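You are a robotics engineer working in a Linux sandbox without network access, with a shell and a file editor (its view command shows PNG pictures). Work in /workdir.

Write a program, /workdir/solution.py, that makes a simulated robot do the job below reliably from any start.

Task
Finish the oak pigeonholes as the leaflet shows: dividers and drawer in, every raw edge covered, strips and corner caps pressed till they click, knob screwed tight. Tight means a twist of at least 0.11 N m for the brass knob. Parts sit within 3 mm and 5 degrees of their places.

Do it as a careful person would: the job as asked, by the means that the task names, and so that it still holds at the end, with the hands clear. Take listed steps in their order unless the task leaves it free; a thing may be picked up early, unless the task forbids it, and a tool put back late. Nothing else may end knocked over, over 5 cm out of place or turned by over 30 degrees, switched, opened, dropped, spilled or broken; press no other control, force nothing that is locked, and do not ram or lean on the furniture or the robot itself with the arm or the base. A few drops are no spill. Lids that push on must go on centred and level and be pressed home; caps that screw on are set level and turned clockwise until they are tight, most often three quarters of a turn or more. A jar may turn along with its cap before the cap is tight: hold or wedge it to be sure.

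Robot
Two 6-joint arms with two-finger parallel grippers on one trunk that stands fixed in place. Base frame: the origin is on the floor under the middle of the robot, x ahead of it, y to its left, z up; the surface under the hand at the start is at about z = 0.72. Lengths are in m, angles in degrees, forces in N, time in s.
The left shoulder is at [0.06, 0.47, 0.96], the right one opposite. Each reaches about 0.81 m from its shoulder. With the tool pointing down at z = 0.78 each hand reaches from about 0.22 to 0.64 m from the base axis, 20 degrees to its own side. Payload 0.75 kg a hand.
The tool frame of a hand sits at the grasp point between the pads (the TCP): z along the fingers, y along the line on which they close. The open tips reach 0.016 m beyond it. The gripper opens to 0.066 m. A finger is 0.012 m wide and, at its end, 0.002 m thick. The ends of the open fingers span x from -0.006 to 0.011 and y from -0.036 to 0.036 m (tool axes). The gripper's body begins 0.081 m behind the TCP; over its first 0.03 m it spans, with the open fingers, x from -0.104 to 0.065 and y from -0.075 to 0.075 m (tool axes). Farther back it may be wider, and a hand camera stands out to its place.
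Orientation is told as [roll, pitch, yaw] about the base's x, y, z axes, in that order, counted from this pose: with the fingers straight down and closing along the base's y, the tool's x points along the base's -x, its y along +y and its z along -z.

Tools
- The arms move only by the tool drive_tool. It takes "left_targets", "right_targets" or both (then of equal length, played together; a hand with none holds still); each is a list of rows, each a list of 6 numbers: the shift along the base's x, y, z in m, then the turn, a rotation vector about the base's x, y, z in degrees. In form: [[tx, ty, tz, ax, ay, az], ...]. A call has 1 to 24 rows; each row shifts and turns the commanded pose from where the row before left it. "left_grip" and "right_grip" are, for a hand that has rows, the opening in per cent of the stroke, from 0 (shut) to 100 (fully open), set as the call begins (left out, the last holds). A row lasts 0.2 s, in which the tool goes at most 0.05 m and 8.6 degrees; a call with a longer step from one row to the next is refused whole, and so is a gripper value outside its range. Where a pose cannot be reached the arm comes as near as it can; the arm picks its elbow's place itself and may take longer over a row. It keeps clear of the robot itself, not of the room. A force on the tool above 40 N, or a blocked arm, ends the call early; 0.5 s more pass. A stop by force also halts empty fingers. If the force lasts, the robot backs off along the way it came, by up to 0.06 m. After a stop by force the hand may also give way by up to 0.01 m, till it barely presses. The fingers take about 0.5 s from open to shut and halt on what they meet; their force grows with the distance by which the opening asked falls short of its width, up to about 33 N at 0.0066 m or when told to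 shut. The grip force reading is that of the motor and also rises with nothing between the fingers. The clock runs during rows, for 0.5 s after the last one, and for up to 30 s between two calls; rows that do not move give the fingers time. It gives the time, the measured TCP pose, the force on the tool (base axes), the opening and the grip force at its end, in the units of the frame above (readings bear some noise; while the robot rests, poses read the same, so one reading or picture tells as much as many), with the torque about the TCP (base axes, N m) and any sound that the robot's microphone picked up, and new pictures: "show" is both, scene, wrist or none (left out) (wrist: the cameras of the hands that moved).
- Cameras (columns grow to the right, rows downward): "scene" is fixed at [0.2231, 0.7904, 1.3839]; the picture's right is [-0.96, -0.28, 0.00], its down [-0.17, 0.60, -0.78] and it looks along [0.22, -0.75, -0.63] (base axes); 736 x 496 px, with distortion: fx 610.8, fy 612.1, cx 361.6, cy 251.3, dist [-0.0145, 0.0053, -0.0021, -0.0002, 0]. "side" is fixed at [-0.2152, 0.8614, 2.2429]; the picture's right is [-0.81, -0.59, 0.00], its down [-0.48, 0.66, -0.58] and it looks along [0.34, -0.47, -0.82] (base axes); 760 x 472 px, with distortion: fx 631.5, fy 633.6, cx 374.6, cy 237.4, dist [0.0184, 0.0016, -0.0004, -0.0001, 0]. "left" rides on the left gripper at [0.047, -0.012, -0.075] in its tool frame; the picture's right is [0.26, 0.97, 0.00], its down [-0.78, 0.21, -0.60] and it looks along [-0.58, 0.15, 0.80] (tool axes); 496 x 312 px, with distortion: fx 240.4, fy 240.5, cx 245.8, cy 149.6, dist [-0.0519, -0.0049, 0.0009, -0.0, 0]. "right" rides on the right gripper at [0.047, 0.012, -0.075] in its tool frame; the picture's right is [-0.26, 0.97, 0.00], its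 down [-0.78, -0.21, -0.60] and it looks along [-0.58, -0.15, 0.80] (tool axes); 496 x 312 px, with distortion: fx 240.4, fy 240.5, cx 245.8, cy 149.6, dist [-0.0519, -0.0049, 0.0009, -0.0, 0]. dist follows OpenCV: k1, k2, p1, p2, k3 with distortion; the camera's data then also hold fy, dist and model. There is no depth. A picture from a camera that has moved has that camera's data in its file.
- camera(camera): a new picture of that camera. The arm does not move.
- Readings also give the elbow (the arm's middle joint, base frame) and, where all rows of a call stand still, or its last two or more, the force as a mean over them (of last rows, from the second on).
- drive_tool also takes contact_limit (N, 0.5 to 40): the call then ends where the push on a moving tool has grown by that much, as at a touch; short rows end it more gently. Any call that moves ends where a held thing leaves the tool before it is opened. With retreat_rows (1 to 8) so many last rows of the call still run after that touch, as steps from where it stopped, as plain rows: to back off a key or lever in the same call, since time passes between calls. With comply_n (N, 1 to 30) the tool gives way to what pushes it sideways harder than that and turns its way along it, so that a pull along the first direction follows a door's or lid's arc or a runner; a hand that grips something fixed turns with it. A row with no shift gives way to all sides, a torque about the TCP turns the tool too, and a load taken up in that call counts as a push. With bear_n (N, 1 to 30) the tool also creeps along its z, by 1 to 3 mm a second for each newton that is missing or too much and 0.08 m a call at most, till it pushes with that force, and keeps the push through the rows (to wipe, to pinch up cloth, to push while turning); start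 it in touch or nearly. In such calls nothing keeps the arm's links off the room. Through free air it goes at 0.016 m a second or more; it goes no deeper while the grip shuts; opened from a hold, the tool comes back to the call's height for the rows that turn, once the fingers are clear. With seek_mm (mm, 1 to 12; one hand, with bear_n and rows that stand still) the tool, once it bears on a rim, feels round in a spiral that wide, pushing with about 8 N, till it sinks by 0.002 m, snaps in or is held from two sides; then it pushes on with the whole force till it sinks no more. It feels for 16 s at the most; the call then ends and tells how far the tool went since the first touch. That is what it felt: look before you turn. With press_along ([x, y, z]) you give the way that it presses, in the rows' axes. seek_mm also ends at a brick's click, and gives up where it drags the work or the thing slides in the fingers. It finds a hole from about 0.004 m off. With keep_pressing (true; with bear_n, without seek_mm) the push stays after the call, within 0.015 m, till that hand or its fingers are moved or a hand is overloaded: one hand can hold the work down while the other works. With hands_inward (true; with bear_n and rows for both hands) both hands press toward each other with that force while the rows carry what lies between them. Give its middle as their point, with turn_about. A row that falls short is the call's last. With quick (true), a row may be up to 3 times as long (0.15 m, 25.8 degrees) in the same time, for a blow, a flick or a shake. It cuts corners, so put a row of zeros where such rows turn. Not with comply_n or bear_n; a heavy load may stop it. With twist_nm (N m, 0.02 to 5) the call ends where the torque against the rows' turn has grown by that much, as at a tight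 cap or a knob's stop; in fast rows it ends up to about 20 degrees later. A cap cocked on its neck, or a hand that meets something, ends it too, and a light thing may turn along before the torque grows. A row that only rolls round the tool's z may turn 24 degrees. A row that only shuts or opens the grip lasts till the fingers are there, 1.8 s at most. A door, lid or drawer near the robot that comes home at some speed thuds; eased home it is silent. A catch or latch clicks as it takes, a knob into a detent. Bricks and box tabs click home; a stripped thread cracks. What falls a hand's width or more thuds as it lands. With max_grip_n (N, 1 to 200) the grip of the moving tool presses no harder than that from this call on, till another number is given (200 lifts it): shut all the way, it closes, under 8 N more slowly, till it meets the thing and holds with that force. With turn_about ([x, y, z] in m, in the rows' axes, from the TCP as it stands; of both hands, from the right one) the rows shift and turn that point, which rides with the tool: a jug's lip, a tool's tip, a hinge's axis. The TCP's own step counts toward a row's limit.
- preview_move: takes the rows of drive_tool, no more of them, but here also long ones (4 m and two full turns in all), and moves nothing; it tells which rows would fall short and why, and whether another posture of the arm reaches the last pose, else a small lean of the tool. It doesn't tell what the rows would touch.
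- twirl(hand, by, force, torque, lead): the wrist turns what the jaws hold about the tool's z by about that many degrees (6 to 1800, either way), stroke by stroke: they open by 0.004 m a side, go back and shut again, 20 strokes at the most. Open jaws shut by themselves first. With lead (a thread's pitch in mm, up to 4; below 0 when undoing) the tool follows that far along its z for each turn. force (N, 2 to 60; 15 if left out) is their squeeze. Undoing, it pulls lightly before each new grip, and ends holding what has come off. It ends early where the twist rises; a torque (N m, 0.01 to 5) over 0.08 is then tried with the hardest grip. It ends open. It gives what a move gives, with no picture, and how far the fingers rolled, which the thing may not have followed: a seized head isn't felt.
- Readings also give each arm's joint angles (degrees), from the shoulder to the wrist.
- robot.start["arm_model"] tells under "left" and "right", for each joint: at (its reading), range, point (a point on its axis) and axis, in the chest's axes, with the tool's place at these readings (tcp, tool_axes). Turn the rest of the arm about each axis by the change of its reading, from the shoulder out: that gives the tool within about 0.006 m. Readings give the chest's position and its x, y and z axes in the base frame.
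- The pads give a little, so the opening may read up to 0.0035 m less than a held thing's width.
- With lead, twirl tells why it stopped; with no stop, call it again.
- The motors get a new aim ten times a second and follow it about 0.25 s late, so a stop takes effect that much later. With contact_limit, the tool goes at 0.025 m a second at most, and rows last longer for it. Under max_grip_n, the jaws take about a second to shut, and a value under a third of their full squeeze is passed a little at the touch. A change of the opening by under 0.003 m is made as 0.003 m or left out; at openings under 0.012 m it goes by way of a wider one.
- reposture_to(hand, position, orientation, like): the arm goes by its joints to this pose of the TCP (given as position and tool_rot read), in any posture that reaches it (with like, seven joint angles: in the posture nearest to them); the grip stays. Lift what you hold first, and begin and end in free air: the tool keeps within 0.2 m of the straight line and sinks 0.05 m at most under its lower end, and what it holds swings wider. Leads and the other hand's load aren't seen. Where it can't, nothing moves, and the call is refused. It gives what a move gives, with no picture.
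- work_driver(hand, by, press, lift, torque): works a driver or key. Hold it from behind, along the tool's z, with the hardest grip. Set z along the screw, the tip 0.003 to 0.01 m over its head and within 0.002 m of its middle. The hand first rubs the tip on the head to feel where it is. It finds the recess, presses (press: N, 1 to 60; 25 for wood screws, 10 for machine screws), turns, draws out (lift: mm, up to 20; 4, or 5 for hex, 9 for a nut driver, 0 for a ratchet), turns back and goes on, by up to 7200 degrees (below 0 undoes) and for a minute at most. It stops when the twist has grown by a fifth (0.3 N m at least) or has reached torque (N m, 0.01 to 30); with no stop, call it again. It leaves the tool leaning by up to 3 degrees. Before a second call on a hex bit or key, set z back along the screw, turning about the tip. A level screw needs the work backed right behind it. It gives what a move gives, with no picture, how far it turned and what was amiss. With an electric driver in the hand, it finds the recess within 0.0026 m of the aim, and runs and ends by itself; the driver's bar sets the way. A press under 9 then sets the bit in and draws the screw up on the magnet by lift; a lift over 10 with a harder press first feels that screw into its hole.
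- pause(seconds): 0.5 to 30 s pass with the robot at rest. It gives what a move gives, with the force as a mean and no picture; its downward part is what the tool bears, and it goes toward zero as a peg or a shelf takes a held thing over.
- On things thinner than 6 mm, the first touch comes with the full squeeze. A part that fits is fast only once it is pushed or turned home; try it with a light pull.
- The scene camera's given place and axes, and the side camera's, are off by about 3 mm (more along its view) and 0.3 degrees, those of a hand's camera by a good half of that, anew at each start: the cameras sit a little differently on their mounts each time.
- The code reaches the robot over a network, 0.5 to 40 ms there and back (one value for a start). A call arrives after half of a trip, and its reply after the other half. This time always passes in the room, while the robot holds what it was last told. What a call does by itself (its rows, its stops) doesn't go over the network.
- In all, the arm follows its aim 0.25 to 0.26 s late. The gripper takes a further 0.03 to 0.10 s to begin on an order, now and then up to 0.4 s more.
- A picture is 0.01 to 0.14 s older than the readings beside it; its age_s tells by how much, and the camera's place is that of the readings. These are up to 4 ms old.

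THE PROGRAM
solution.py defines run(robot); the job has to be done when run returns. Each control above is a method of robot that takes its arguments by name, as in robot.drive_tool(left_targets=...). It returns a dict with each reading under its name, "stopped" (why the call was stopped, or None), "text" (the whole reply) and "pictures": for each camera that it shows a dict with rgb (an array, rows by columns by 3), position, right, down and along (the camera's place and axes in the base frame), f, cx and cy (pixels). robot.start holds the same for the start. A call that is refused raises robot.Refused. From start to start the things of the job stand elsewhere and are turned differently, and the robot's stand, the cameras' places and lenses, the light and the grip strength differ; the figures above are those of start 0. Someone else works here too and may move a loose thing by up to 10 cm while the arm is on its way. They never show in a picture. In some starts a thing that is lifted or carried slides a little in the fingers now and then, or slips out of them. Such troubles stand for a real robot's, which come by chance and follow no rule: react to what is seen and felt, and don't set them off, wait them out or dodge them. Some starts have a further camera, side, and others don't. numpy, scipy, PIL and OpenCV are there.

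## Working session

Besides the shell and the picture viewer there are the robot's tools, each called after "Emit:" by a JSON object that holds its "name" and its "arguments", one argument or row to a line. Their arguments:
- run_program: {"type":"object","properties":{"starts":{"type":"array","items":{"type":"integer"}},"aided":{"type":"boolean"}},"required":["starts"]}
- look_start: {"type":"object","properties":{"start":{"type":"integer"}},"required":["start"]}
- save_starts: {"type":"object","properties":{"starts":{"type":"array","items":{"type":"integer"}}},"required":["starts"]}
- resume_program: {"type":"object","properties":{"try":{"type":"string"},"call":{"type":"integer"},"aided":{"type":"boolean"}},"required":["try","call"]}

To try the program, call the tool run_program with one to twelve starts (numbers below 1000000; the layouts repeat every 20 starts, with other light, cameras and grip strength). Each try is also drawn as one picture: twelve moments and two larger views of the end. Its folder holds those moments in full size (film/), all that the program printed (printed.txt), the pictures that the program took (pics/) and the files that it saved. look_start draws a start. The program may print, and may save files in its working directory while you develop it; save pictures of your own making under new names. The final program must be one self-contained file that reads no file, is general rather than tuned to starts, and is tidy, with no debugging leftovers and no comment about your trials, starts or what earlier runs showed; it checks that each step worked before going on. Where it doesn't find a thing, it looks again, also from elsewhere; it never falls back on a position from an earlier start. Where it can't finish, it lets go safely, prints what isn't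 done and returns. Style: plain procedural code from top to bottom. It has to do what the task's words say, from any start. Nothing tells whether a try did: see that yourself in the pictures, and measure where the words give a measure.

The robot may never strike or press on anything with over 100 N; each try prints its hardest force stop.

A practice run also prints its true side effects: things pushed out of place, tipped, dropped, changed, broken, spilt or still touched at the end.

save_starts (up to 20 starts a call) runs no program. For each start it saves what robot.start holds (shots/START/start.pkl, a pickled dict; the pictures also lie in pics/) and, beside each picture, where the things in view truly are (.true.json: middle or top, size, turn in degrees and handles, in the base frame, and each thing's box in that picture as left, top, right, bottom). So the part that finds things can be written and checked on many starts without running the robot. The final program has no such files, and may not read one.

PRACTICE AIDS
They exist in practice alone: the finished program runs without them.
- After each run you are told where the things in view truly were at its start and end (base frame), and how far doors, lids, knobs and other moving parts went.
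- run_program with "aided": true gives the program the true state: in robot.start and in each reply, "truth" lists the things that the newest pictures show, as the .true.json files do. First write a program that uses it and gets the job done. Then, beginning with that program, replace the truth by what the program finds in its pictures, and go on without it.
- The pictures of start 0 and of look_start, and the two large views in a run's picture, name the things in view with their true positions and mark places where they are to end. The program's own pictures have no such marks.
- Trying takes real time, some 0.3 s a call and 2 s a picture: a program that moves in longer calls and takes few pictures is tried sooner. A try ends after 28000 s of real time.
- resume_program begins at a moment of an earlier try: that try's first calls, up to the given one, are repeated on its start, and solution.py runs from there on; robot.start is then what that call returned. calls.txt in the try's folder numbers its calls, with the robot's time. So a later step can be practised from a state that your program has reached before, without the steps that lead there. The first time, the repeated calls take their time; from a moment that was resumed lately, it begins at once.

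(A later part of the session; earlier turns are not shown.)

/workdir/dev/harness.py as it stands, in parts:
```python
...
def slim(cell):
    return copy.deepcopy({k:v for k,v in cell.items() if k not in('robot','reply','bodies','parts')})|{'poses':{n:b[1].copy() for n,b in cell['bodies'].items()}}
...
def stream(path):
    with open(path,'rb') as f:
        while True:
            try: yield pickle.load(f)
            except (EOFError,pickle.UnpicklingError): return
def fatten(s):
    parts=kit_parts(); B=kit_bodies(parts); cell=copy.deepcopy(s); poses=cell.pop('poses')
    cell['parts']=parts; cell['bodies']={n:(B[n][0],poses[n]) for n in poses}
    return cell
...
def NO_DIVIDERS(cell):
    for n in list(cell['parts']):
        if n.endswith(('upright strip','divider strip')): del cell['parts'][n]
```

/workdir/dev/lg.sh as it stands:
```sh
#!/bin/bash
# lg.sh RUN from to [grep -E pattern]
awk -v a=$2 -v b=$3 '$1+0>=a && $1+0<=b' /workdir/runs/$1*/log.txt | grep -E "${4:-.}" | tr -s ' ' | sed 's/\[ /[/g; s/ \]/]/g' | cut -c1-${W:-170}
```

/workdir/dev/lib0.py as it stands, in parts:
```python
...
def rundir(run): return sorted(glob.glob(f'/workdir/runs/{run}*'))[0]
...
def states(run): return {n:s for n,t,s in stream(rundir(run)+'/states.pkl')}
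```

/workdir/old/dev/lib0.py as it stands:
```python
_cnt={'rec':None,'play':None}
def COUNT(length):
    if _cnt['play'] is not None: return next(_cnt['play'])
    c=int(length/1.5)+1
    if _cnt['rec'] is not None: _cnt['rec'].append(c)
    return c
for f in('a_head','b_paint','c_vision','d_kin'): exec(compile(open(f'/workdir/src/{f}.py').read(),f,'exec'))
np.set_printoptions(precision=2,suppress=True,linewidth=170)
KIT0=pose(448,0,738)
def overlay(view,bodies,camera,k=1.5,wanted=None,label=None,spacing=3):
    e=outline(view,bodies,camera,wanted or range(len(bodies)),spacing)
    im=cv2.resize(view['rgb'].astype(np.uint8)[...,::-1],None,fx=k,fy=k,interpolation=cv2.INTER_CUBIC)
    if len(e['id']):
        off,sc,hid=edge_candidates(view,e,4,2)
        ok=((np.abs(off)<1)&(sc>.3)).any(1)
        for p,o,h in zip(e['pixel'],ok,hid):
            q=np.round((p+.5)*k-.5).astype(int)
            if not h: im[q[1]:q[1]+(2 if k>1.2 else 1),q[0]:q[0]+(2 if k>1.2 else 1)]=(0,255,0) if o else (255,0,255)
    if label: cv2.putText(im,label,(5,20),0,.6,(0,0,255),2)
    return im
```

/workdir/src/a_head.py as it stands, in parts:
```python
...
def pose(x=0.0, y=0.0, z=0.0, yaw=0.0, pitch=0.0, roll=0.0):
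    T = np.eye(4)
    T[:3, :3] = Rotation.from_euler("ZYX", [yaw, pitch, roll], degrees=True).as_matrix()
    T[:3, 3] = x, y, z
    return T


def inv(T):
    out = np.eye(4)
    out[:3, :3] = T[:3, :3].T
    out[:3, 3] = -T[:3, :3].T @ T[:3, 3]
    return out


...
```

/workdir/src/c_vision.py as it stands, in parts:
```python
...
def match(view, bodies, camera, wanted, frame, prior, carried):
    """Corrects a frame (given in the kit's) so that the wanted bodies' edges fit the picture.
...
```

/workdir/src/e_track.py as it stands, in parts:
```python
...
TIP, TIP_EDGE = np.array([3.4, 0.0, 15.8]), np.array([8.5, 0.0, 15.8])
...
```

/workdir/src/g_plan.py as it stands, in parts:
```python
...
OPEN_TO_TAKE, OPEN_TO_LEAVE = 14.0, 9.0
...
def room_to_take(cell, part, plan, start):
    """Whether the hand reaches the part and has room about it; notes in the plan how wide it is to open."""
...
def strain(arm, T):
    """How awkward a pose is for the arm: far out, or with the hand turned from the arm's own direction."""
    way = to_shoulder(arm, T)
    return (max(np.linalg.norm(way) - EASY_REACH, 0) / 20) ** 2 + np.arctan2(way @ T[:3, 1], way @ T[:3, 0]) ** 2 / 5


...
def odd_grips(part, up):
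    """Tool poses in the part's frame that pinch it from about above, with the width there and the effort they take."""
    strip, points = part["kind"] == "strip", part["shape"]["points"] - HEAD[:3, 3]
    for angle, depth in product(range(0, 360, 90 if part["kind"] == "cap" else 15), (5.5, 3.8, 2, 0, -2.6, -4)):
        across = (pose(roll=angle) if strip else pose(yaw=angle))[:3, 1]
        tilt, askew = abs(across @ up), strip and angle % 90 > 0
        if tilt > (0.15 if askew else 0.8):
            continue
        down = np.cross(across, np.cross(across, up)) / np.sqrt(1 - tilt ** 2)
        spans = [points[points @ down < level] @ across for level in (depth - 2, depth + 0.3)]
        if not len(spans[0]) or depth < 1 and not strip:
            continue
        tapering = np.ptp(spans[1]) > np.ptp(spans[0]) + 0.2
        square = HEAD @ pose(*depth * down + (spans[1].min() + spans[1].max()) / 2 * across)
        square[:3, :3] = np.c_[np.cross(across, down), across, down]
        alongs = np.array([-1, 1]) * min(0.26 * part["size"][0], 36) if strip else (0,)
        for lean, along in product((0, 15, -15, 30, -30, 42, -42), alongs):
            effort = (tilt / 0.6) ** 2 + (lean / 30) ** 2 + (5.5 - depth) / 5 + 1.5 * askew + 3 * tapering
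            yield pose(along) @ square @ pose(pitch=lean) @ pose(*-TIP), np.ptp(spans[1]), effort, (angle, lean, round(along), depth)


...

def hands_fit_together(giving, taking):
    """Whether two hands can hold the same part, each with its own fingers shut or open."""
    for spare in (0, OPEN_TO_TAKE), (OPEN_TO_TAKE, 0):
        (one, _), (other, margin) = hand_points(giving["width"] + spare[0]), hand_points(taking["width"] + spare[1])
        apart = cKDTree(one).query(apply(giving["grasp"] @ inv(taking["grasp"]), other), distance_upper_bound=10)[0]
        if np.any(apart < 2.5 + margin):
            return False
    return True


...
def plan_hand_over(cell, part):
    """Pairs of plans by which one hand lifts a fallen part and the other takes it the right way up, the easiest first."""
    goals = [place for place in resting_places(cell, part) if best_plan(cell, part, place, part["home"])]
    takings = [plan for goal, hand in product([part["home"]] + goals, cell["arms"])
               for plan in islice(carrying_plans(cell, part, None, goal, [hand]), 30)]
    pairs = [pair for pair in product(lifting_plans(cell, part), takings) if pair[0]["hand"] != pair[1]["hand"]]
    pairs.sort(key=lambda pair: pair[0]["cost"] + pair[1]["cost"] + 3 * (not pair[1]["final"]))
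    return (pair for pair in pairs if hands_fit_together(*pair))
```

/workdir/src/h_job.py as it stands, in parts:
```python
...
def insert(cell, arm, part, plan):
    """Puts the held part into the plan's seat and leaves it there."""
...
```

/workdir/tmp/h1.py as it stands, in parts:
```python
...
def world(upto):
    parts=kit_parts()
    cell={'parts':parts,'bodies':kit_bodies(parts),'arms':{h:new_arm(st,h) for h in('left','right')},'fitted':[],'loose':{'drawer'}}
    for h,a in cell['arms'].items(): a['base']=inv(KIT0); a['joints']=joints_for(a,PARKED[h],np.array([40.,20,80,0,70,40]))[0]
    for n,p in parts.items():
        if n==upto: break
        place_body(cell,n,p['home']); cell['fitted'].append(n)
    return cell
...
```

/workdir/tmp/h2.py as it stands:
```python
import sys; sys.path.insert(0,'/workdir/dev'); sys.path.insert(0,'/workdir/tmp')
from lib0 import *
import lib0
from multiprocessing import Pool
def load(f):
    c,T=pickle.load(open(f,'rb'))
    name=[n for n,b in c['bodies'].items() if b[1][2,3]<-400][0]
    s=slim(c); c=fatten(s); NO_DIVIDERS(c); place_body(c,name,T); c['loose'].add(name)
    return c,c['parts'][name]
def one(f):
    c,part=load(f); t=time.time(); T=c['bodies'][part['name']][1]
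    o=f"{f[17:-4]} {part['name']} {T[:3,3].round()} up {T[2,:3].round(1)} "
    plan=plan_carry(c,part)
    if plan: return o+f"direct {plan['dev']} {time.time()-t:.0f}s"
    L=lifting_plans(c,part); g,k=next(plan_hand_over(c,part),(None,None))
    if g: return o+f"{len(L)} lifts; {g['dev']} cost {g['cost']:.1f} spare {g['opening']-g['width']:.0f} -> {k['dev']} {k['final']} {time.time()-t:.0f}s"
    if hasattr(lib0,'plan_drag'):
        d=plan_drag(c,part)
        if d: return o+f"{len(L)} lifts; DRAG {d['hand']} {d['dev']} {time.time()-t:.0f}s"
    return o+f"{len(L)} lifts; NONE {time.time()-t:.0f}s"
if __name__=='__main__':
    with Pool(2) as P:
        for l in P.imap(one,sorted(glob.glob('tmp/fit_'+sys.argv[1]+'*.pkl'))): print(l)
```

```bash
cd /workdir; python3 - <<'E'
s=open('src/g_plan.py').read()
old=s[s.index("        alongs = np.array([-1, 1]) * min(0.26"):s.index("def hands_fit_together")]
new='''        for lean, along in product((0, 15, -15, 30, -30, 42, -42), off_middles(part)):
            effort = (tilt / 0.6) ** 2 + (lean / 30) ** 2 + (5.5 - depth) / 5 + 1.5 * askew + 3 * tapering + abs(along) / 50
            yield pose(along) @ square @ pose(pitch=lean) @ pose(*-TIP), np.ptp(spans[1]), effort, (angle, lean, round(along), depth)


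def off_middles(part):
    """Where along its length a fallen part may be held, so that its middle is left to the other hand."""
    length = part["size"][0]
    alongs = {round(min(0.25 * length, 36)), round(length / 2 - 19)} if part["kind"] == "strip" else {0}
    return sorted(alongs | {-along for along in alongs})


def lifting_plans(cell, part, start):
    """Ways to pick up a fallen part that lies at this pose, roughly the easiest first."""
    plans = [{"cost": effort + strain(arm, start @ to_tool), "hand": hand, "grasp": inv(to_tool), "width": width, "depth": 14, "dev": (hand, *dev)}
             for to_tool, width, effort, dev in odd_grips(part, start[2, :3]) for hand, arm in cell["arms"].items()]
    for plan in sorted(plans, key=lambda plan: plan["cost"]):
        if plan["cost"] < 13 and room_to_take(cell, part, plan, start):
            yield {**plan, "cost": plan["cost"] + (OPEN_TO_TAKE + plan["width"] - plan["opening"]) / 4}


'''
s=s.replace(old,new)
s=s.replace('''    pairs = [pair for pair in product(lifting_plans(cell, part), takings) if pair[0]["hand"] != pair[1]["hand"]]''','''    liftings = lifting_plans(cell, part, cell["bodies"][part["name"]][1])
    pairs = [pair for pair in product(liftings, takings) if pair[0]["hand"] != pair[1]["hand"]]''')
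open('src/g_plan.py','w').write(s)
s=open('tmp/h2.py').read()
s=s.replace("s=slim(c); c=fatten(s); NO_DIVIDERS(c); place_body","c=world(name); place_body").replace("import lib0\n","import lib0\nfrom h1 import world\n").replace("L=lifting_plans(c,part)","L=list(lifting_plans(c,part,T))")
open('tmp/h2.py','w').write(s)
E
export OMP_NUM_THREADS=1; time python3 tmp/h2.py 035
```

```text
50_151 near strip [  -8. -190.    7.] up [-0.  1. -0.] 27 lifts; ('right', 270, -30, -115, -2.6) cost 5.2 spare 14 -> ('left', 6.4, 0, 5, 0, 180) True 9s
50_190 far left cap [-86. 315. -18.] up [-1. -0. -0.] 0 lifts; NONE 4s
50_38 right wall strip [ -57. -369.    8.] up [-0.  1. -0.] 0 lifts; NONE 8s
50_78 far right cap [-103.  387.   11.] up [-0.9 -0.   0.5] direct ('left', 7.7, 0, 20, 0, 270) 0s
51_107 far right cap [-112.  397.   18.] up [ 0. -0.  1.] direct ('left', 7.7, 0, 0, 0, 270) 0s
51_181 near strip [  -2. -230.    8.] up [ 0. -1.  0.] 64 lifts; ('right', 270, 0, -36, -2.6) cost 2.4 spare 14 -> ('left', 6.4, 0, 5, 0, 180) True 10s
51_262 far left cap [-115.  305.    9.] up [-0.  0.  1.] direct ('left', 7.7, 270, 20, 0, 90) 0s
51_38 right wall strip [ -55. -417.    2.] up [-0.   0.1 -1. ] 80 lifts; ('right', 0, 0, -36, 0) cost 1.9 spare 14 -> ('left', 6.4, 180, 15, 0, 180) False 12s
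51_68 right wall strip [   1. -118.    9.] up [0.  1.  0.2] 0 lifts; NONE 15s
52_153 far right cap [  96. -146.   90.] up [ 0.   0.1 -1. ] 17 lifts; ('right', 0, -15, 0, 3.8) cost 0.7 spare 14 -> ('left', 7.7, 270, 0, 0, 0) False 4s
52_188 near strip [   0. -171.    4.] up [ 0. -0. -1.] 0 lifts; NONE 8s
52_227 far left cap [-115.  331.   -0.] up [-0.  0. -1.] 14 lifts; ('left', 0, 0, 0, 2) cost 0.8 spare 14 -> ('right', 7.7, 90, 35, 0, 0) False 4s
52_38 right wall strip [ -66. -474.  -18.] up [ 0. -0. -1.] 59 lifts; ('right', 0, 0, -36, 3.8) cost 1.1 spare 14 -> ('left', 6.4, 180, 15, 0, 180) False 7s
52_77 far right cap [-88. 340.  -1.] up [-0. -0. -1.] 9 lifts; ('left', 90, 0, 0, 2) cost 0.7 spare 14 -> ('right', 7.7, 0, 15, 0, 0) True 4s
53_113 near strip [  -6. -235.    8.] up [0. 1. 0.] 46 lifts; ('right', 270, 0, 36, -2.6) cost 2.4 spare 14 -> ('left', 6.4, 0, 5, 0, 180) True 10s
53_150 far left cap [-143.  302.   -1.] up [ 0. -0. -1.] 10 lifts; ('left', 90, 0, 0, 2) cost 0.7 spare 14 -> ('right', 7.7, 0, 35, 0, 90) False 4s
53_38 right wall strip [ -53. -371.    8.] up [-0. -1. -0.] 0 lifts; NONE 8s
53_78 far right cap [-99. 357.  -1.] up [ 0. -0. -1.] 5 lifts; ('left', 0, 0, 0, 2) cost 0.8 spare 14 -> ('right', 7.7, 90, 15, 0, 270) True 5s
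real	0m57.637s
user	1m47.799s
sys	0m0.216s
```

```bash
cd /workdir; W=200 dev/lg.sh 035_start52 77 153 "PLAN|meet|taken|grip|FAILED|CHECK|in place|\*\*\*|held|level|entered"; grep -a -A14 "FAILED" runs/035_start52/log.txt | grep -a -E "Trouble|line" | cut -c1-150; W=200 dev/lg.sh 035_start52 227 256 "PLAN|meet|taken|grip|FAILED|CHECK|in place|\*\*\*|held|level|entered"; python3 - <<'E'
import sys; sys.path.insert(0,'/workdir/dev')
from lib0 import *
S=[(n,t,s) for n,t,s in stream(rundir('035_start52')+'/states.pkl') if t.startswith('CHECK failed')]
for n,t,s in S:
    print(n,t,{h:(a['joints'].round(),a['held']) for h,a in s['arms'].items()})
print(s['arms']['left']['geometry']['range'])
E
```

```text
77 == CHECK found far right cap clock 175.8 real 299 cpu 34
77 PLAN far right cap ('left', 7.7, 270, 5, 0, 0) ('left', 7.7, 270, 5, 0, 0) False
87 grip far right cap 14.6 of 16 [1.21 -0.03 -0.51 0.02 -0.41 0.17]
91 held [-0.64 0.05 1.28 -0.6 1.19 0.46] 20 20 | far [-1.37 0.4 2.88 -0.25 2.14 0.74] 21 21 
93 held [-0.63 0.04 1.27 -0.79 1.16 0.6] 19 20 | far [-1.36 0.42 2.87 -0.37 2.15 0.93] 21 21 
97 level far right cap 6.79
98 held [0.52 0.04 0.4 0.04 0.01 0.01] 11 21 | far [0.04 0.09 1.27 0.05 0.62 0.08] 11 21 
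98 entered far right cap 5.95
101 == CHECK staged far right cap clock 230.0 real 396 cpu 36
101 PLAN far right cap ('right', 7.7, 90, 35, 0, 270) ('right', 7.7, 90, 35, 0, 270) True
109 grip far right cap 14.3 of 16 [-0.25 -0.48 -1.41 -0.27 0.3 0.2]
112 held [0.29 0. 0.13 0.07 0.24 -0.06] 10 23 | far [0.21 0. 0.36 0.02 0.87 -0.03] 10 24 
114 held [0.28 -0. 0.13 0.03 0.23 -0.01] 10 23 | far [0.21 -0. 0.36 -0.01 0.88 0.03] 9 24 
118 level far right cap 6.63
119 held [0.3 0. 0.13 0.08 0.2 -0.05] 15 19 | far [0.23 0. 0.38 0.01 0.76 -0.01] 15 19 
119 entered far right cap 7.08
126 in place far right cap 0.52 1498.53
134 PLAN far right cap ('right', 7.7, 90, 15, 0, 270) ('right', 7.7, 90, 15, 0, 270) True
153 == CHECK found far right cap clock 327.3 real 583 cpu 55
153 PLAN far right cap ('right', 0, -15, 0, 3.8) ('left', 7.7, 270, 0, 0, 0) False
153 FAILED Traceback (most recent call last):
153 == CHECK failed far right cap clock 327.3 real 587 cpu 58
  File "solution.py", line 1992, in DROP
  File "solution.py", line 1766, in fit_part
  File "solution.py", line 1742, in carry
    raise Trouble(f"no hand can take the {name} to its place")
<run_path>.Trouble: no hand can take the right wall strip to its place
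  File "solution.py", line 1992, in DROP
  File "solution.py", line 1766, in fit_part
  File "solution.py", line 1745, in carry
  File "solution.py", line 1470, in take
  File "solution.py", line 1300, in travel
    raise Trouble(f"the {arm['hand']} hand doesn't get to {np.round(target[:3, 3])}")
<run_path>.Trouble: the right hand doesn't get to [  94. -153.  156.]
  File "solution.py", line 1992, in DROP
  File "solution.py", line 1766, in fit_part
  File "solution.py", line 1742, in carry
    raise Trouble(f"no hand can take the {name} to its place")
<run_path>.Trouble: no hand can take the near strip to its place
  File "solution.py", line 1992, in DROP
  File "solution.py", line 1766, in fit_part
  File "solution.py", line 1750, in carry
  File "solution.py", line 1726, in insert
  File "solution.py", line 1300, in travel
    raise Trouble(f"the {arm['hand']} hand doesn't get to {np.round(target[:3, 3])}")
<run_path>.Trouble: the right hand doesn't get to [-111. -139.  159.]
227 == CHECK found far left cap clock 519.9 real 861 cpu 96
227 PLAN far left cap ('left', 90, 0, 0, 2) ('right', 7.7, 180, 0, 0, 270) False
236 grip far left cap 14.6 of 16.0 [-0.68 0.92 -0.11 0.06 0.19 -0.02]
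239 held [-1.29 -0. -0.42 0.15 0.1 -0.22] 13 16 | far [-1.06 -0. -0.86 0.08 1.79 -0.27] 12 15 
239 meet 2.81 [-60. 0. 250. 67.32 -46.39 54.95]
241 held [-1.24 -0. -0.18 0.15 0.3 -0.2] 13 16 | far [-1.24 -0. -0.15 0.1 1.85 -0.29] 13 16 
249 taken over 14.9 [-0.98 0.92 0.54 -0.19 0.08 -0.02]
253 held [-0.01 -0.24 0.43 0.03 0.02 -0.04] 14 16 | far [-0.58 -0.22 1.38 -0.06 -0.29 -0.08] 16 16 
253 FAILED Traceback (most recent call last):
253 == CHECK failed far left cap clock 580.2 real 968 cpu 103
38 CHECK failed right wall strip {'left': (array([ 27.,   2., 109.,  -3.,  72.,  23.]), None), 'right': (array([ -13.,   35.,  100.,    8.,   65., -157.]), None)}
153 CHECK failed far right cap {'left': (array([ 27.,   2., 107.,  -3.,  75.,  24.]), None), 'right': (array([  25.,   46.,   52.,   13.,   72., -155.]), None)}
188 CHECK failed near strip {'left': (array([ 27.,   2., 107.,  -2.,  74.,  23.]), None), 'right': (array([  26.,   46.,   62.,   11.,   77., -156.]), None)}
253 CHECK failed far left cap {'left': (array([ 27.,   2., 106.,  -3.,  74.,  23.]), None), 'right': (array([ 39.,  23., 105., 103.,  51.,  74.]), 'far left cap')}
[[-175.  175.]
 [-104.   70.]
 [   2.  178.]
 [-175.  175.]
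 [-105.  126.]
 [-175.  175.]]
```

```bash
cd /workdir; grep -ah " grip " runs/021*/log.txt runs/029*/log.txt runs/034*/log.txt runs/035*/log.txt | python3 -c "
import sys,re,collections
D=collections.defaultdict(list)
for l in sys.stdin:
    m=re.match(r'\d+ grip (.*?) ([\d.]+) ',l); n=m[1]
    k='short strip' if 'divider strip' in n else n.split()[-1]
    D[k].append(float(m[2]))
for k,v in D.items(): print(k,sorted(collections.Counter(v).items()))
"; sed -n 1,120p src/c_vision.py
```

```text
upright [(15.2, 8), (15.3, 18), (15.4, 30), (15.5, 15), (15.6, 1)]
divider [(10.8, 11), (10.9, 52), (11.0, 19), (11.1, 5)]
cap [(14.3, 26), (14.4, 40), (14.5, 30), (14.6, 16), (14.7, 4), (14.8, 1)]
strip [(0.0, 8), (6.7, 1), (13.0, 2), (14.6, 4), (14.7, 47), (14.8, 32), (14.9, 34), (15.0, 14), (15.2, 1), (16.0, 1)]
short strip [(10.7, 7), (10.8, 19), (10.9, 26), (11.0, 5)]
drawer [(0.0, 6), (51.9, 1), (52.1, 2), (52.2, 3), (53.2, 1), (53.3, 4), (53.4, 1), (53.5, 1)]
knob [(23.0, 2), (23.1, 1), (23.2, 6), (23.3, 1), (23.4, 2)]

# ---------------------------------------------------------------- pictures

def read_picture(picture):
    """What the matching needs of a picture: lens, stated pose, colours, the robot's own pixels."""
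    rgb = np.asarray(picture["rgb"], np.float32)
    soft = cv2.GaussianBlur(rgb, (0, 0), 1.3)
    red, green, blue = soft[..., 0], soft[..., 1], soft[..., 2]
    robot = ((red < 75) & (red - blue < 0.30 * red + 2.5)).astype(np.uint8)
    robot = cv2.morphologyEx(robot, cv2.MORPH_OPEN, np.ones((5, 5), np.uint8))
    stated = np.eye(4)
    stated[:3, :3] = Rotation.from_matrix(np.array([picture[k] for k in ("right", "down", "along")]).T).as_matrix()
    stated[:3, 3] = np.array(picture["position"]) * 1000
    return {"rgb": rgb, "stated": stated, "size": np.array(rgb.shape[1::-1]),
            "robot": cv2.dilate(robot, np.ones((3, 3), np.uint8)).astype(np.float32),
            "f": np.array([picture["f"], picture.get("fy", picture["f"])]),
            "centre": np.array([picture["cx"], picture["cy"]]),
            "dist": np.array(picture.get("dist", np.zeros(5)), float)}


def distort(view, xy):
    k1, k2, p1, p2, k3 = view["dist"]
    x, y = xy[..., 0], xy[..., 1]
    r2 = np.minimum(x * x + y * y, 3.0)
    gain = 1 + r2 * (k1 + r2 * (k2 + r2 * k3))
    return np.stack([x * gain + 2 * p1 * x * y + p2 * (r2 + 2 * x * x),
                     y * gain + 2 * p2 * x * y + p1 * (r2 + 2 * y * y)], -1)


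def project(view, points):
    """Pixels of points that are given in the camera's frame."""
    return distort(view, points[..., :2] / np.maximum(points[..., 2:], 1.0)) * view["f"] + view["centre"]


def rays_of(view, pixels):
    wanted = (pixels - view["centre"]) / view["f"]
    xy = wanted.copy()
    for _ in range(7):
        xy += wanted - distort(view, xy)
    return np.concatenate([xy, np.ones_like(xy[..., :1])], -1)


def sample(image, pixels):
    flat = np.asarray(pixels, np.float32).reshape(len(pixels), -1, 2)
    out = [cv2.remap(image, part[..., 0], part[..., 1], cv2.INTER_LINEAR, borderMode=cv2.BORDER_REPLICATE)
           for part in np.array_split(flat, len(flat) // 30000 + 1)]
    return np.concatenate(out).reshape(pixels.shape[:-1] + image.shape[2:])


def in_frame(view, pixels, margin):
    return np.all((pixels > margin) & (pixels < view["size"] - 1 - margin), -1)


# ---------------------------------------------------------------- drawing the kit

def slabs(origin, inverse, lo, hi):
    a, b = (lo - origin) * inverse, (hi - origin) * inverse
    return np.minimum(a, b), np.maximum(a, b)


def cast(bodies, camera, rays):
    """Depth and paint that each ray of the camera meets first, and the index of that body."""
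    depth = np.full(len(rays), 1e9)
    paint = np.full(len(rays), NOTHING)
    owner = np.full(len(rays), -1)
    for index, (shape, T) in enumerate(bodies.values()):
        local = inv(T) @ camera
        origin, way = local[:3, 3], rays @ local[:3, :3].T
        inverse = 1 / np.where(np.abs(way) < 1e-9, 1e-9, way)
        for lo, hi, paints, cuts, _ in shape["blocks"]:
            near, far = slabs(origin, inverse, lo, hi)
            enter, leave = near.max(1), far.min(1)
            hit = np.flatnonzero((enter < leave) & (enter > 0) & (enter < depth))
            if not len(hit):
                continue
            enter, leave, met = enter[hit], leave[hit], paints[near[hit].argmax(1)]
            for cut_lo, cut_hi, cut_paints in cuts:
                near, far = slabs(origin, inverse[hit], cut_lo, cut_hi)
                inside = (near.max(1) < enter + 1e-4) & (far.min(1) > enter)
                enter = np.where(inside, far.min(1), enter)
                met = np.where(inside, cut_paints[far.argmin(1)], met)
            good = (enter < leave - 1e-4) & (enter < depth[hit])
            depth[hit[good]], paint[hit[good]], owner[hit[good]] = enter[good], met[good], index
        for top, radius, height, paints, _ in shape["drums"]:
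            off, square = origin - top, np.sum(way[:, :2] ** 2, 1) + 1e-12
            middle = -way[:, :2] @ off[:2] / square
            half = np.sqrt(np.maximum(middle ** 2 - (off[:2] @ off[:2] - radius ** 2) / square, 0))
            near, far = slabs(off[2], inverse[:, 2], -height - 1e-3, 0.0)
            enter = np.maximum(middle - half, near)
            good = (enter < np.minimum(middle + half, far)) & (enter > 0) & (enter < depth + 0.3)
            depth[good], owner[good] = enter[good], index
            paint[good] = np.where(middle - half > near, *paints)[good]
    return depth, paint, owner


def outline(view, bodies, camera, wanted, spacing):
    """Points along the visible edges of the wanted bodies, with the change of colour across each."""
    found = []
    for name in wanted:
        index, (shape, T) = list(bodies).index(name), bodies[name]
        to_camera = inv(camera) @ T
        points = apply(to_camera, shape["points"])
        pixels = project(view, points)
        along = project(view, points + shape["steps"] @ to_camera[:3, :3].T) - pixels
        length = np.hypot(*along.T) + 1e-9
        chosen = shape["lottery"] < length / spacing
        ids = np.flatnonzero(chosen & (points[:, 2] > 15) & in_frame(view, pixels, 2))
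        along = along[ids] / length[ids, None]
        found.append((np.full(len(ids), index), ids, points[ids], pixels[ids], along[:, ::-1] * [1, -1],
                      apply(to_camera, shape["points"][ids] - rounding(shape, ids, inv(to_camera)[:3, 3]))))
    body, ids, sharp, pixels, normal, points = (np.concatenate(column) for column in zip(*found))
    probes = pixels + np.array([-0.35, 0.35, -1.6, 1.6])[:, None, None] * normal
    depth, paint, owner = (a.reshape(4, -1) for a in cast(bodies, camera, rays_of(view, probes.reshape(-1, 2))))
    slack = 1.0 + 0.012 * sharp[:, 2]
    own = (owner[:2] == body) & (np.abs(depth[:2] - sharp[:, 2]) < slack)
    seen = own.any(0) & (depth[:2].min(0) > sharp[:, 2] - 2 * slack) & (paint[0] != paint[1])
    seen &= (paint[2] == paint[0]) & (paint[3] == paint[1]) & (paint[:2] != ROBOT).all(0)
    edges = {"body": body, "id": ids, "point": points, "normal": normal, "before": paint[0], "after": paint[1],
             "pixel": project(view, points)}
    return {key: value[seen] for key, value in edges.items()}
```

```bash
cd /workdir; sed -n 120,240p src/c_vision.py; cat src/c_wsearch.py
```

```text
    return {key: value[seen] for key, value in edges.items()}


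def rounding(shape, ids, eye):
    """How far the visible line of a rounded edge lies inside the sharp corner."""
    a, b = shape["faces"][ids, 0], shape["faces"][ids, 1]
    to_eye = eye - shape["points"][ids]
    ea, eb = np.sum(to_eye * a, 1, keepdims=True), np.sum(to_eye * b, 1, keepdims=True)
    way = np.where(ea * eb < 0, np.abs(eb) * a + np.abs(ea) * b, a + b)
    way /= np.linalg.norm(way, axis=1, keepdims=True) + 1e-9
    return shape["radii"][ids, None] * (a + b - way)


# ---------------------------------------------------------------- matching edges

def expected_change(edges):
    """The change of brightness and hue across each edge; none can be told between two glossy faces."""
    paints = np.array([edges["before"], edges["after"]])
    change = np.diff(np.log(COLOURS[paints] + 12), axis=0)[0] @ COLOUR_AXES.T
    change[np.isin(paints, BRASSES).all(0) | np.isin(paints, VENEERS).all(0)] = 0
    return change


def likeness(change, expected):
    """How well the changes of colour seen along each line agree with the one expected there (0 to 1)."""
    size = np.linalg.norm(expected, axis=1)[:, None] + 1e-9
    along = np.maximum(np.einsum("nsk,nk->ns", change, expected) / size, 0)
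    agreement = along / (np.linalg.norm(change, axis=2) + 1e-6)
    return np.tanh(along / (0.45 * size + 0.1)) * agreement ** 2 * (size > MIN_HUE_CONTRAST)


def edge_profiles(view, edges, reach):
    """How well each step across each edge fits the colours that should meet there (0 to 1)."""
    steps = np.arange(-reach - 1.5, reach + 1.6, 0.5)
    normal = edges["normal"][:, None]
    line = edges["pixel"][:, None] + steps[:, None] * normal
    tangent = normal[..., ::-1] * [1, -1]
    colour = sum(sample(view["rgb"], line + k * tangent) for k in (-1.5, -0.5, 0.5, 1.5)) / 4
    colour = ndimage.gaussian_filter1d(colour, 1.0, axis=1)
    before, after = colour[:, :-6], colour[:, 6:]
    change, expected = (np.log(after + 12) - np.log(before + 12)) @ COLOUR_AXES.T, expected_change(edges)
    # Shadows and gloss can reverse the change of brightness, but leave that of hue.
    fit = np.maximum(likeness(change, expected), 0.9 * likeness(change * (0.15, 1, 1), expected * (0, 1, 1)))
    slope = np.linalg.norm(colour[:, 4:-2] - colour[:, 2:-4], axis=2)
    blind = (sample(view["robot"], line) > 0) | ~in_frame(view, line, 1)
    blind = ndimage.maximum_filter1d(blind, 7, axis=1)[:, 3:-3]
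    return steps[3:-3], np.where(blind, 0, fit), slope, blind


def edge_candidates(view, edges, reach, count):
    """The best few places across each edge: offsets in pixels, their fit, and whether the edge is hidden."""
    steps, fit, slope, blind = edge_profiles(view, edges, reach)
    left, mid, right = slope[:, :-2], slope[:, 1:-1], slope[:, 2:]
    score = np.where((mid > left) & (mid >= right), fit[:, 1:-1], 0)
    offset = steps[1:-1] + 0.25 * np.clip((left - right) / np.minimum(left + right - 2 * mid, -1e-6), -1, 1)
    best = np.argsort(-score, 1)[:, :count]
    return np.take_along_axis(offset, best, 1), np.take_along_axis(score, best, 1), blind[:, len(steps) // 2]


def edge_jacobian(view, edges, frame):
    """Pixels that each edge moves across itself per step of a frame (given in the camera's) that carries it."""
    points = edges["point"]
    pull = np.stack([np.sum((project(view, points + 0.01 * axis) - edges["pixel"]) * edges["normal"], 1) / 0.01
                     for axis in np.eye(3)], 1) @ frame[:3, :3]
    return np.c_[pull, np.radians(np.cross(apply(inv(frame), points), pull))]


def solve_edges(jacobian, offsets, scores, mean, prior, search):
    """The step that lays most edges on candidates, and the information gained."""
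    values, vectors = np.linalg.eigh(prior)
    root = vectors * np.sqrt(np.maximum(values, 0))
    J, offsets = jacobian @ root, offsets - (jacobian @ mean)[:, None]
    sway = np.sqrt(np.mean(np.sum(J * J, 1)))
    starts = np.linalg.lstsq(root, -mean, rcond=1e-6)[0][None]
    widths = [1.2, 0.8, 0.6, 0.6]
    if search:
        starts = np.r_[starts, np.random.default_rng(0).normal(size=(search, len(mean)))]
        widths = list(np.geomspace(max(0.3 * sway, 1.5), 0.8, 9)) + [0.6]
    for width in widths:
        miss = offsets - (starts @ J.T)[..., None]
        near = scores * np.exp(-0.5 * (miss / width) ** 2)
        merit = EDGE_WORTH * near.max(2).sum(1) - 0.5 * np.sum(starts ** 2, 1)
        keep = np.argsort(-merit)[:max(12, len(starts) // 4)]
        share = near[keep] / (near[keep].sum(2, keepdims=True) + 0.25) * scores * EDGE_WORTH / width ** 2
        weight = share.sum(2)
        H = (J.T * weight[:, None]) @ J + np.eye(len(mean))
        starts = np.linalg.solve(H, ((share * offsets).sum(2) @ J)[..., None])[..., 0]
    return mean + root @ starts[0], (jacobian.T * weight[0]) @ jacobian


def match(view, bodies, camera, wanted, frame, prior, carried):
    """Corrects a frame (given in the kit's) so that the wanted bodies' edges fit the picture.

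    The frame carries the camera or the wanted bodies.  Gives the step in that
    frame, the information on it, and how many edge points fit and are in view.
    """
    total = np.eye(4)
    rounds = [(True, 8.0), (True, 6.0), (False, 4.0), (False, 4.0)]
    for number, (search, spacing) in enumerate(rounds):
        motion = frame @ total @ inv(frame)
        eye = motion @ camera if carried == "camera" else camera
        placed = {name: (shape, motion @ T if carried == "bodies" and name in wanted else T)
                  for name, (shape, T) in bodies.items()}
        edges = outline(view, placed, eye, wanted, spacing)
        distinct = np.linalg.norm(expected_change(edges), axis=1) > MIN_CONTRAST
        edges = {key: value[distinct] for key, value in edges.items()}
        if len(edges["id"]) < 6:
            return np.zeros(6), np.zeros((6, 6)), 0, 0
        jacobian = edge_jacobian(view, edges, inv(eye) @ frame @ total) * (-1 if carried == "camera" else 1)
        sway = np.sqrt(np.mean(np.sum(jacobian @ prior * jacobian, 1)))
        reach = np.ceil(np.clip(3 * sway, 4, [60, 10, 4, 4][number]))
        offsets, scores, hidden = edge_candidates(view, edges, reach, int(2 + reach // 12))
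        tries = int(np.clip(8 * sway ** 1.5, 20, 600) if number == 0 else 20) if search else 0
        step, info = solve_edges(jacobian, offsets, scores, -to_step(total), prior, tries)
        total = total @ from_step(step)
    fits = ((np.abs(offsets - (jacobian @ step)[:, None]) < 1.0) & (scores > 0.3)).any(1)
    return to_step(total), info, int(fits.sum()), int(np.sum(~hidden | fits))



# ---------------------------------------------------------------- searching

def top_view(view, camera, centre, half, scale):
    """The picture's changes of colour along x and y on the level plane through the centre."""
    steps = np.arange(-half, half + 1) * scale
    points = apply(inv(camera), np.stack(np.broadcast_arrays(steps[None], steps[:, None], 0.0), -1) + centre)
    pixels = project(view, points)
    seen = in_frame(view, pixels, 3) & (points[..., 2] > 15) & (sample(view["robot"], pixels) == 0)
    colour = cv2.GaussianBlur(np.log(sample(view["rgb"], pixels) + 12) @ COLOUR_AXES.T, (0, 0), 1.0)
    seen = ndimage.binary_erosion(seen, iterations=2)[..., None]
    return np.gradient(colour, axis=1) * seen, np.gradient(colour, axis=0) * seen


def likely_poses(view, camera, shape, T, radius, count):
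    """Level poses within a radius of T at which the outline of the shape's top shows best."""
    points, steps = shape["points"], shape["steps"]
    top = (points[:, 2] > points[:, 2].max() - 0.01) & (np.abs(steps[:, 2]) < 1e-6)
    points, steps = points[top], steps[top]
    size = np.hypot(*points[:, :2].T).max()
    scale = max(0.7, size / 70)
    own, half = int(size / scale) + 2, int((size + radius) / scale) + 2
    along_x, along_y = top_view(view, camera, T[:3, 3] + (0, 0, points[0, 2]), half, scale)
    normals = np.radians(np.arange(12) * 15)
    strengths = [np.linalg.norm(along_x * np.cos(a) + along_y * np.sin(a), axis=2) for a in normals]
    strengths = [np.tanh((one - strengths[i - 6]) / 0.05).astype(np.float32) for i, one in enumerate(strengths)]
    yaws, scores = np.arange(0, 180, np.clip(np.degrees(2.5 * scale / size), 2, 15)), []
    for yaw in yaws:
        cells = np.round(apply(pose(yaw=yaw), points)[:, :2] / scale).astype(int) + own
        bins = np.round((np.degrees(np.arctan2(steps[:, 1], steps[:, 0])) + yaw + 90) / 15).astype(int) % 12
        score = 0
        for i in np.unique(bins):
            template = np.zeros((2 * own + 1, 2 * own + 1), np.float32)
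            template[cells[bins == i, 1], cells[bins == i, 0]] = 1
            score = score + cv2.matchTemplate(strengths[i], template, cv2.TM_CCORR)
        scores.append(score)
    best, which = np.max(scores, 0), np.argmax(scores, 0)
    rows, columns = np.nonzero(best == ndimage.maximum_filter(best, int(8 / scale) | 1))
    order = np.argsort(-best[rows, columns])[:count]
    return [pose(*(T[:2, 3] + (np.array([column, row]) + own - half) * scale), T[2, 3], yaws[which[row, column]] + flip)
            for row, column in zip(rows[order], columns[order]) for flip in (0, 180)]


def find_kit(bodies, picture):
    """The kit's pose in the base frame from a fixed camera's picture, or None."""
    view = read_picture(picture)
    found, most = None, 250
    for kit in likely_poses(view, view["stated"], bodies["carcass"][0], pose(450, 0, TABLE_TOP + 18), 250, 5):
        for prior in (spread(5, 5, 6, 0.3, 0.3, 1.5), spread(2, 2, 3, 0.2, 0.2, 0.5)):
            camera = inv(kit) @ view["stated"]
            step, _, fitted, shown = match(view, bodies, camera, list(bodies), pose(), prior, "camera")
            kit = kit @ inv(from_step(step))
            NOTE("kit", to_step(kit), fitted, shown)
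            if fitted < 0.4 * shown:
                break
        if fitted > max(most, 0.55 * shown):
            found, most = kit, fitted
            if fitted > 0.7 * shown:
                break
    return found


def fit_body(bodies, view, camera, name, T, prior):
    """The pose near T at which a body fits the picture best, and how many of its edge points fit and are in view."""
    step, _, fitted, shown = match(view, {**bodies, name: (bodies[name][0], T)}, camera, [name], T, prior, "bodies")
    return T @ from_step(step), fitted, shown
```

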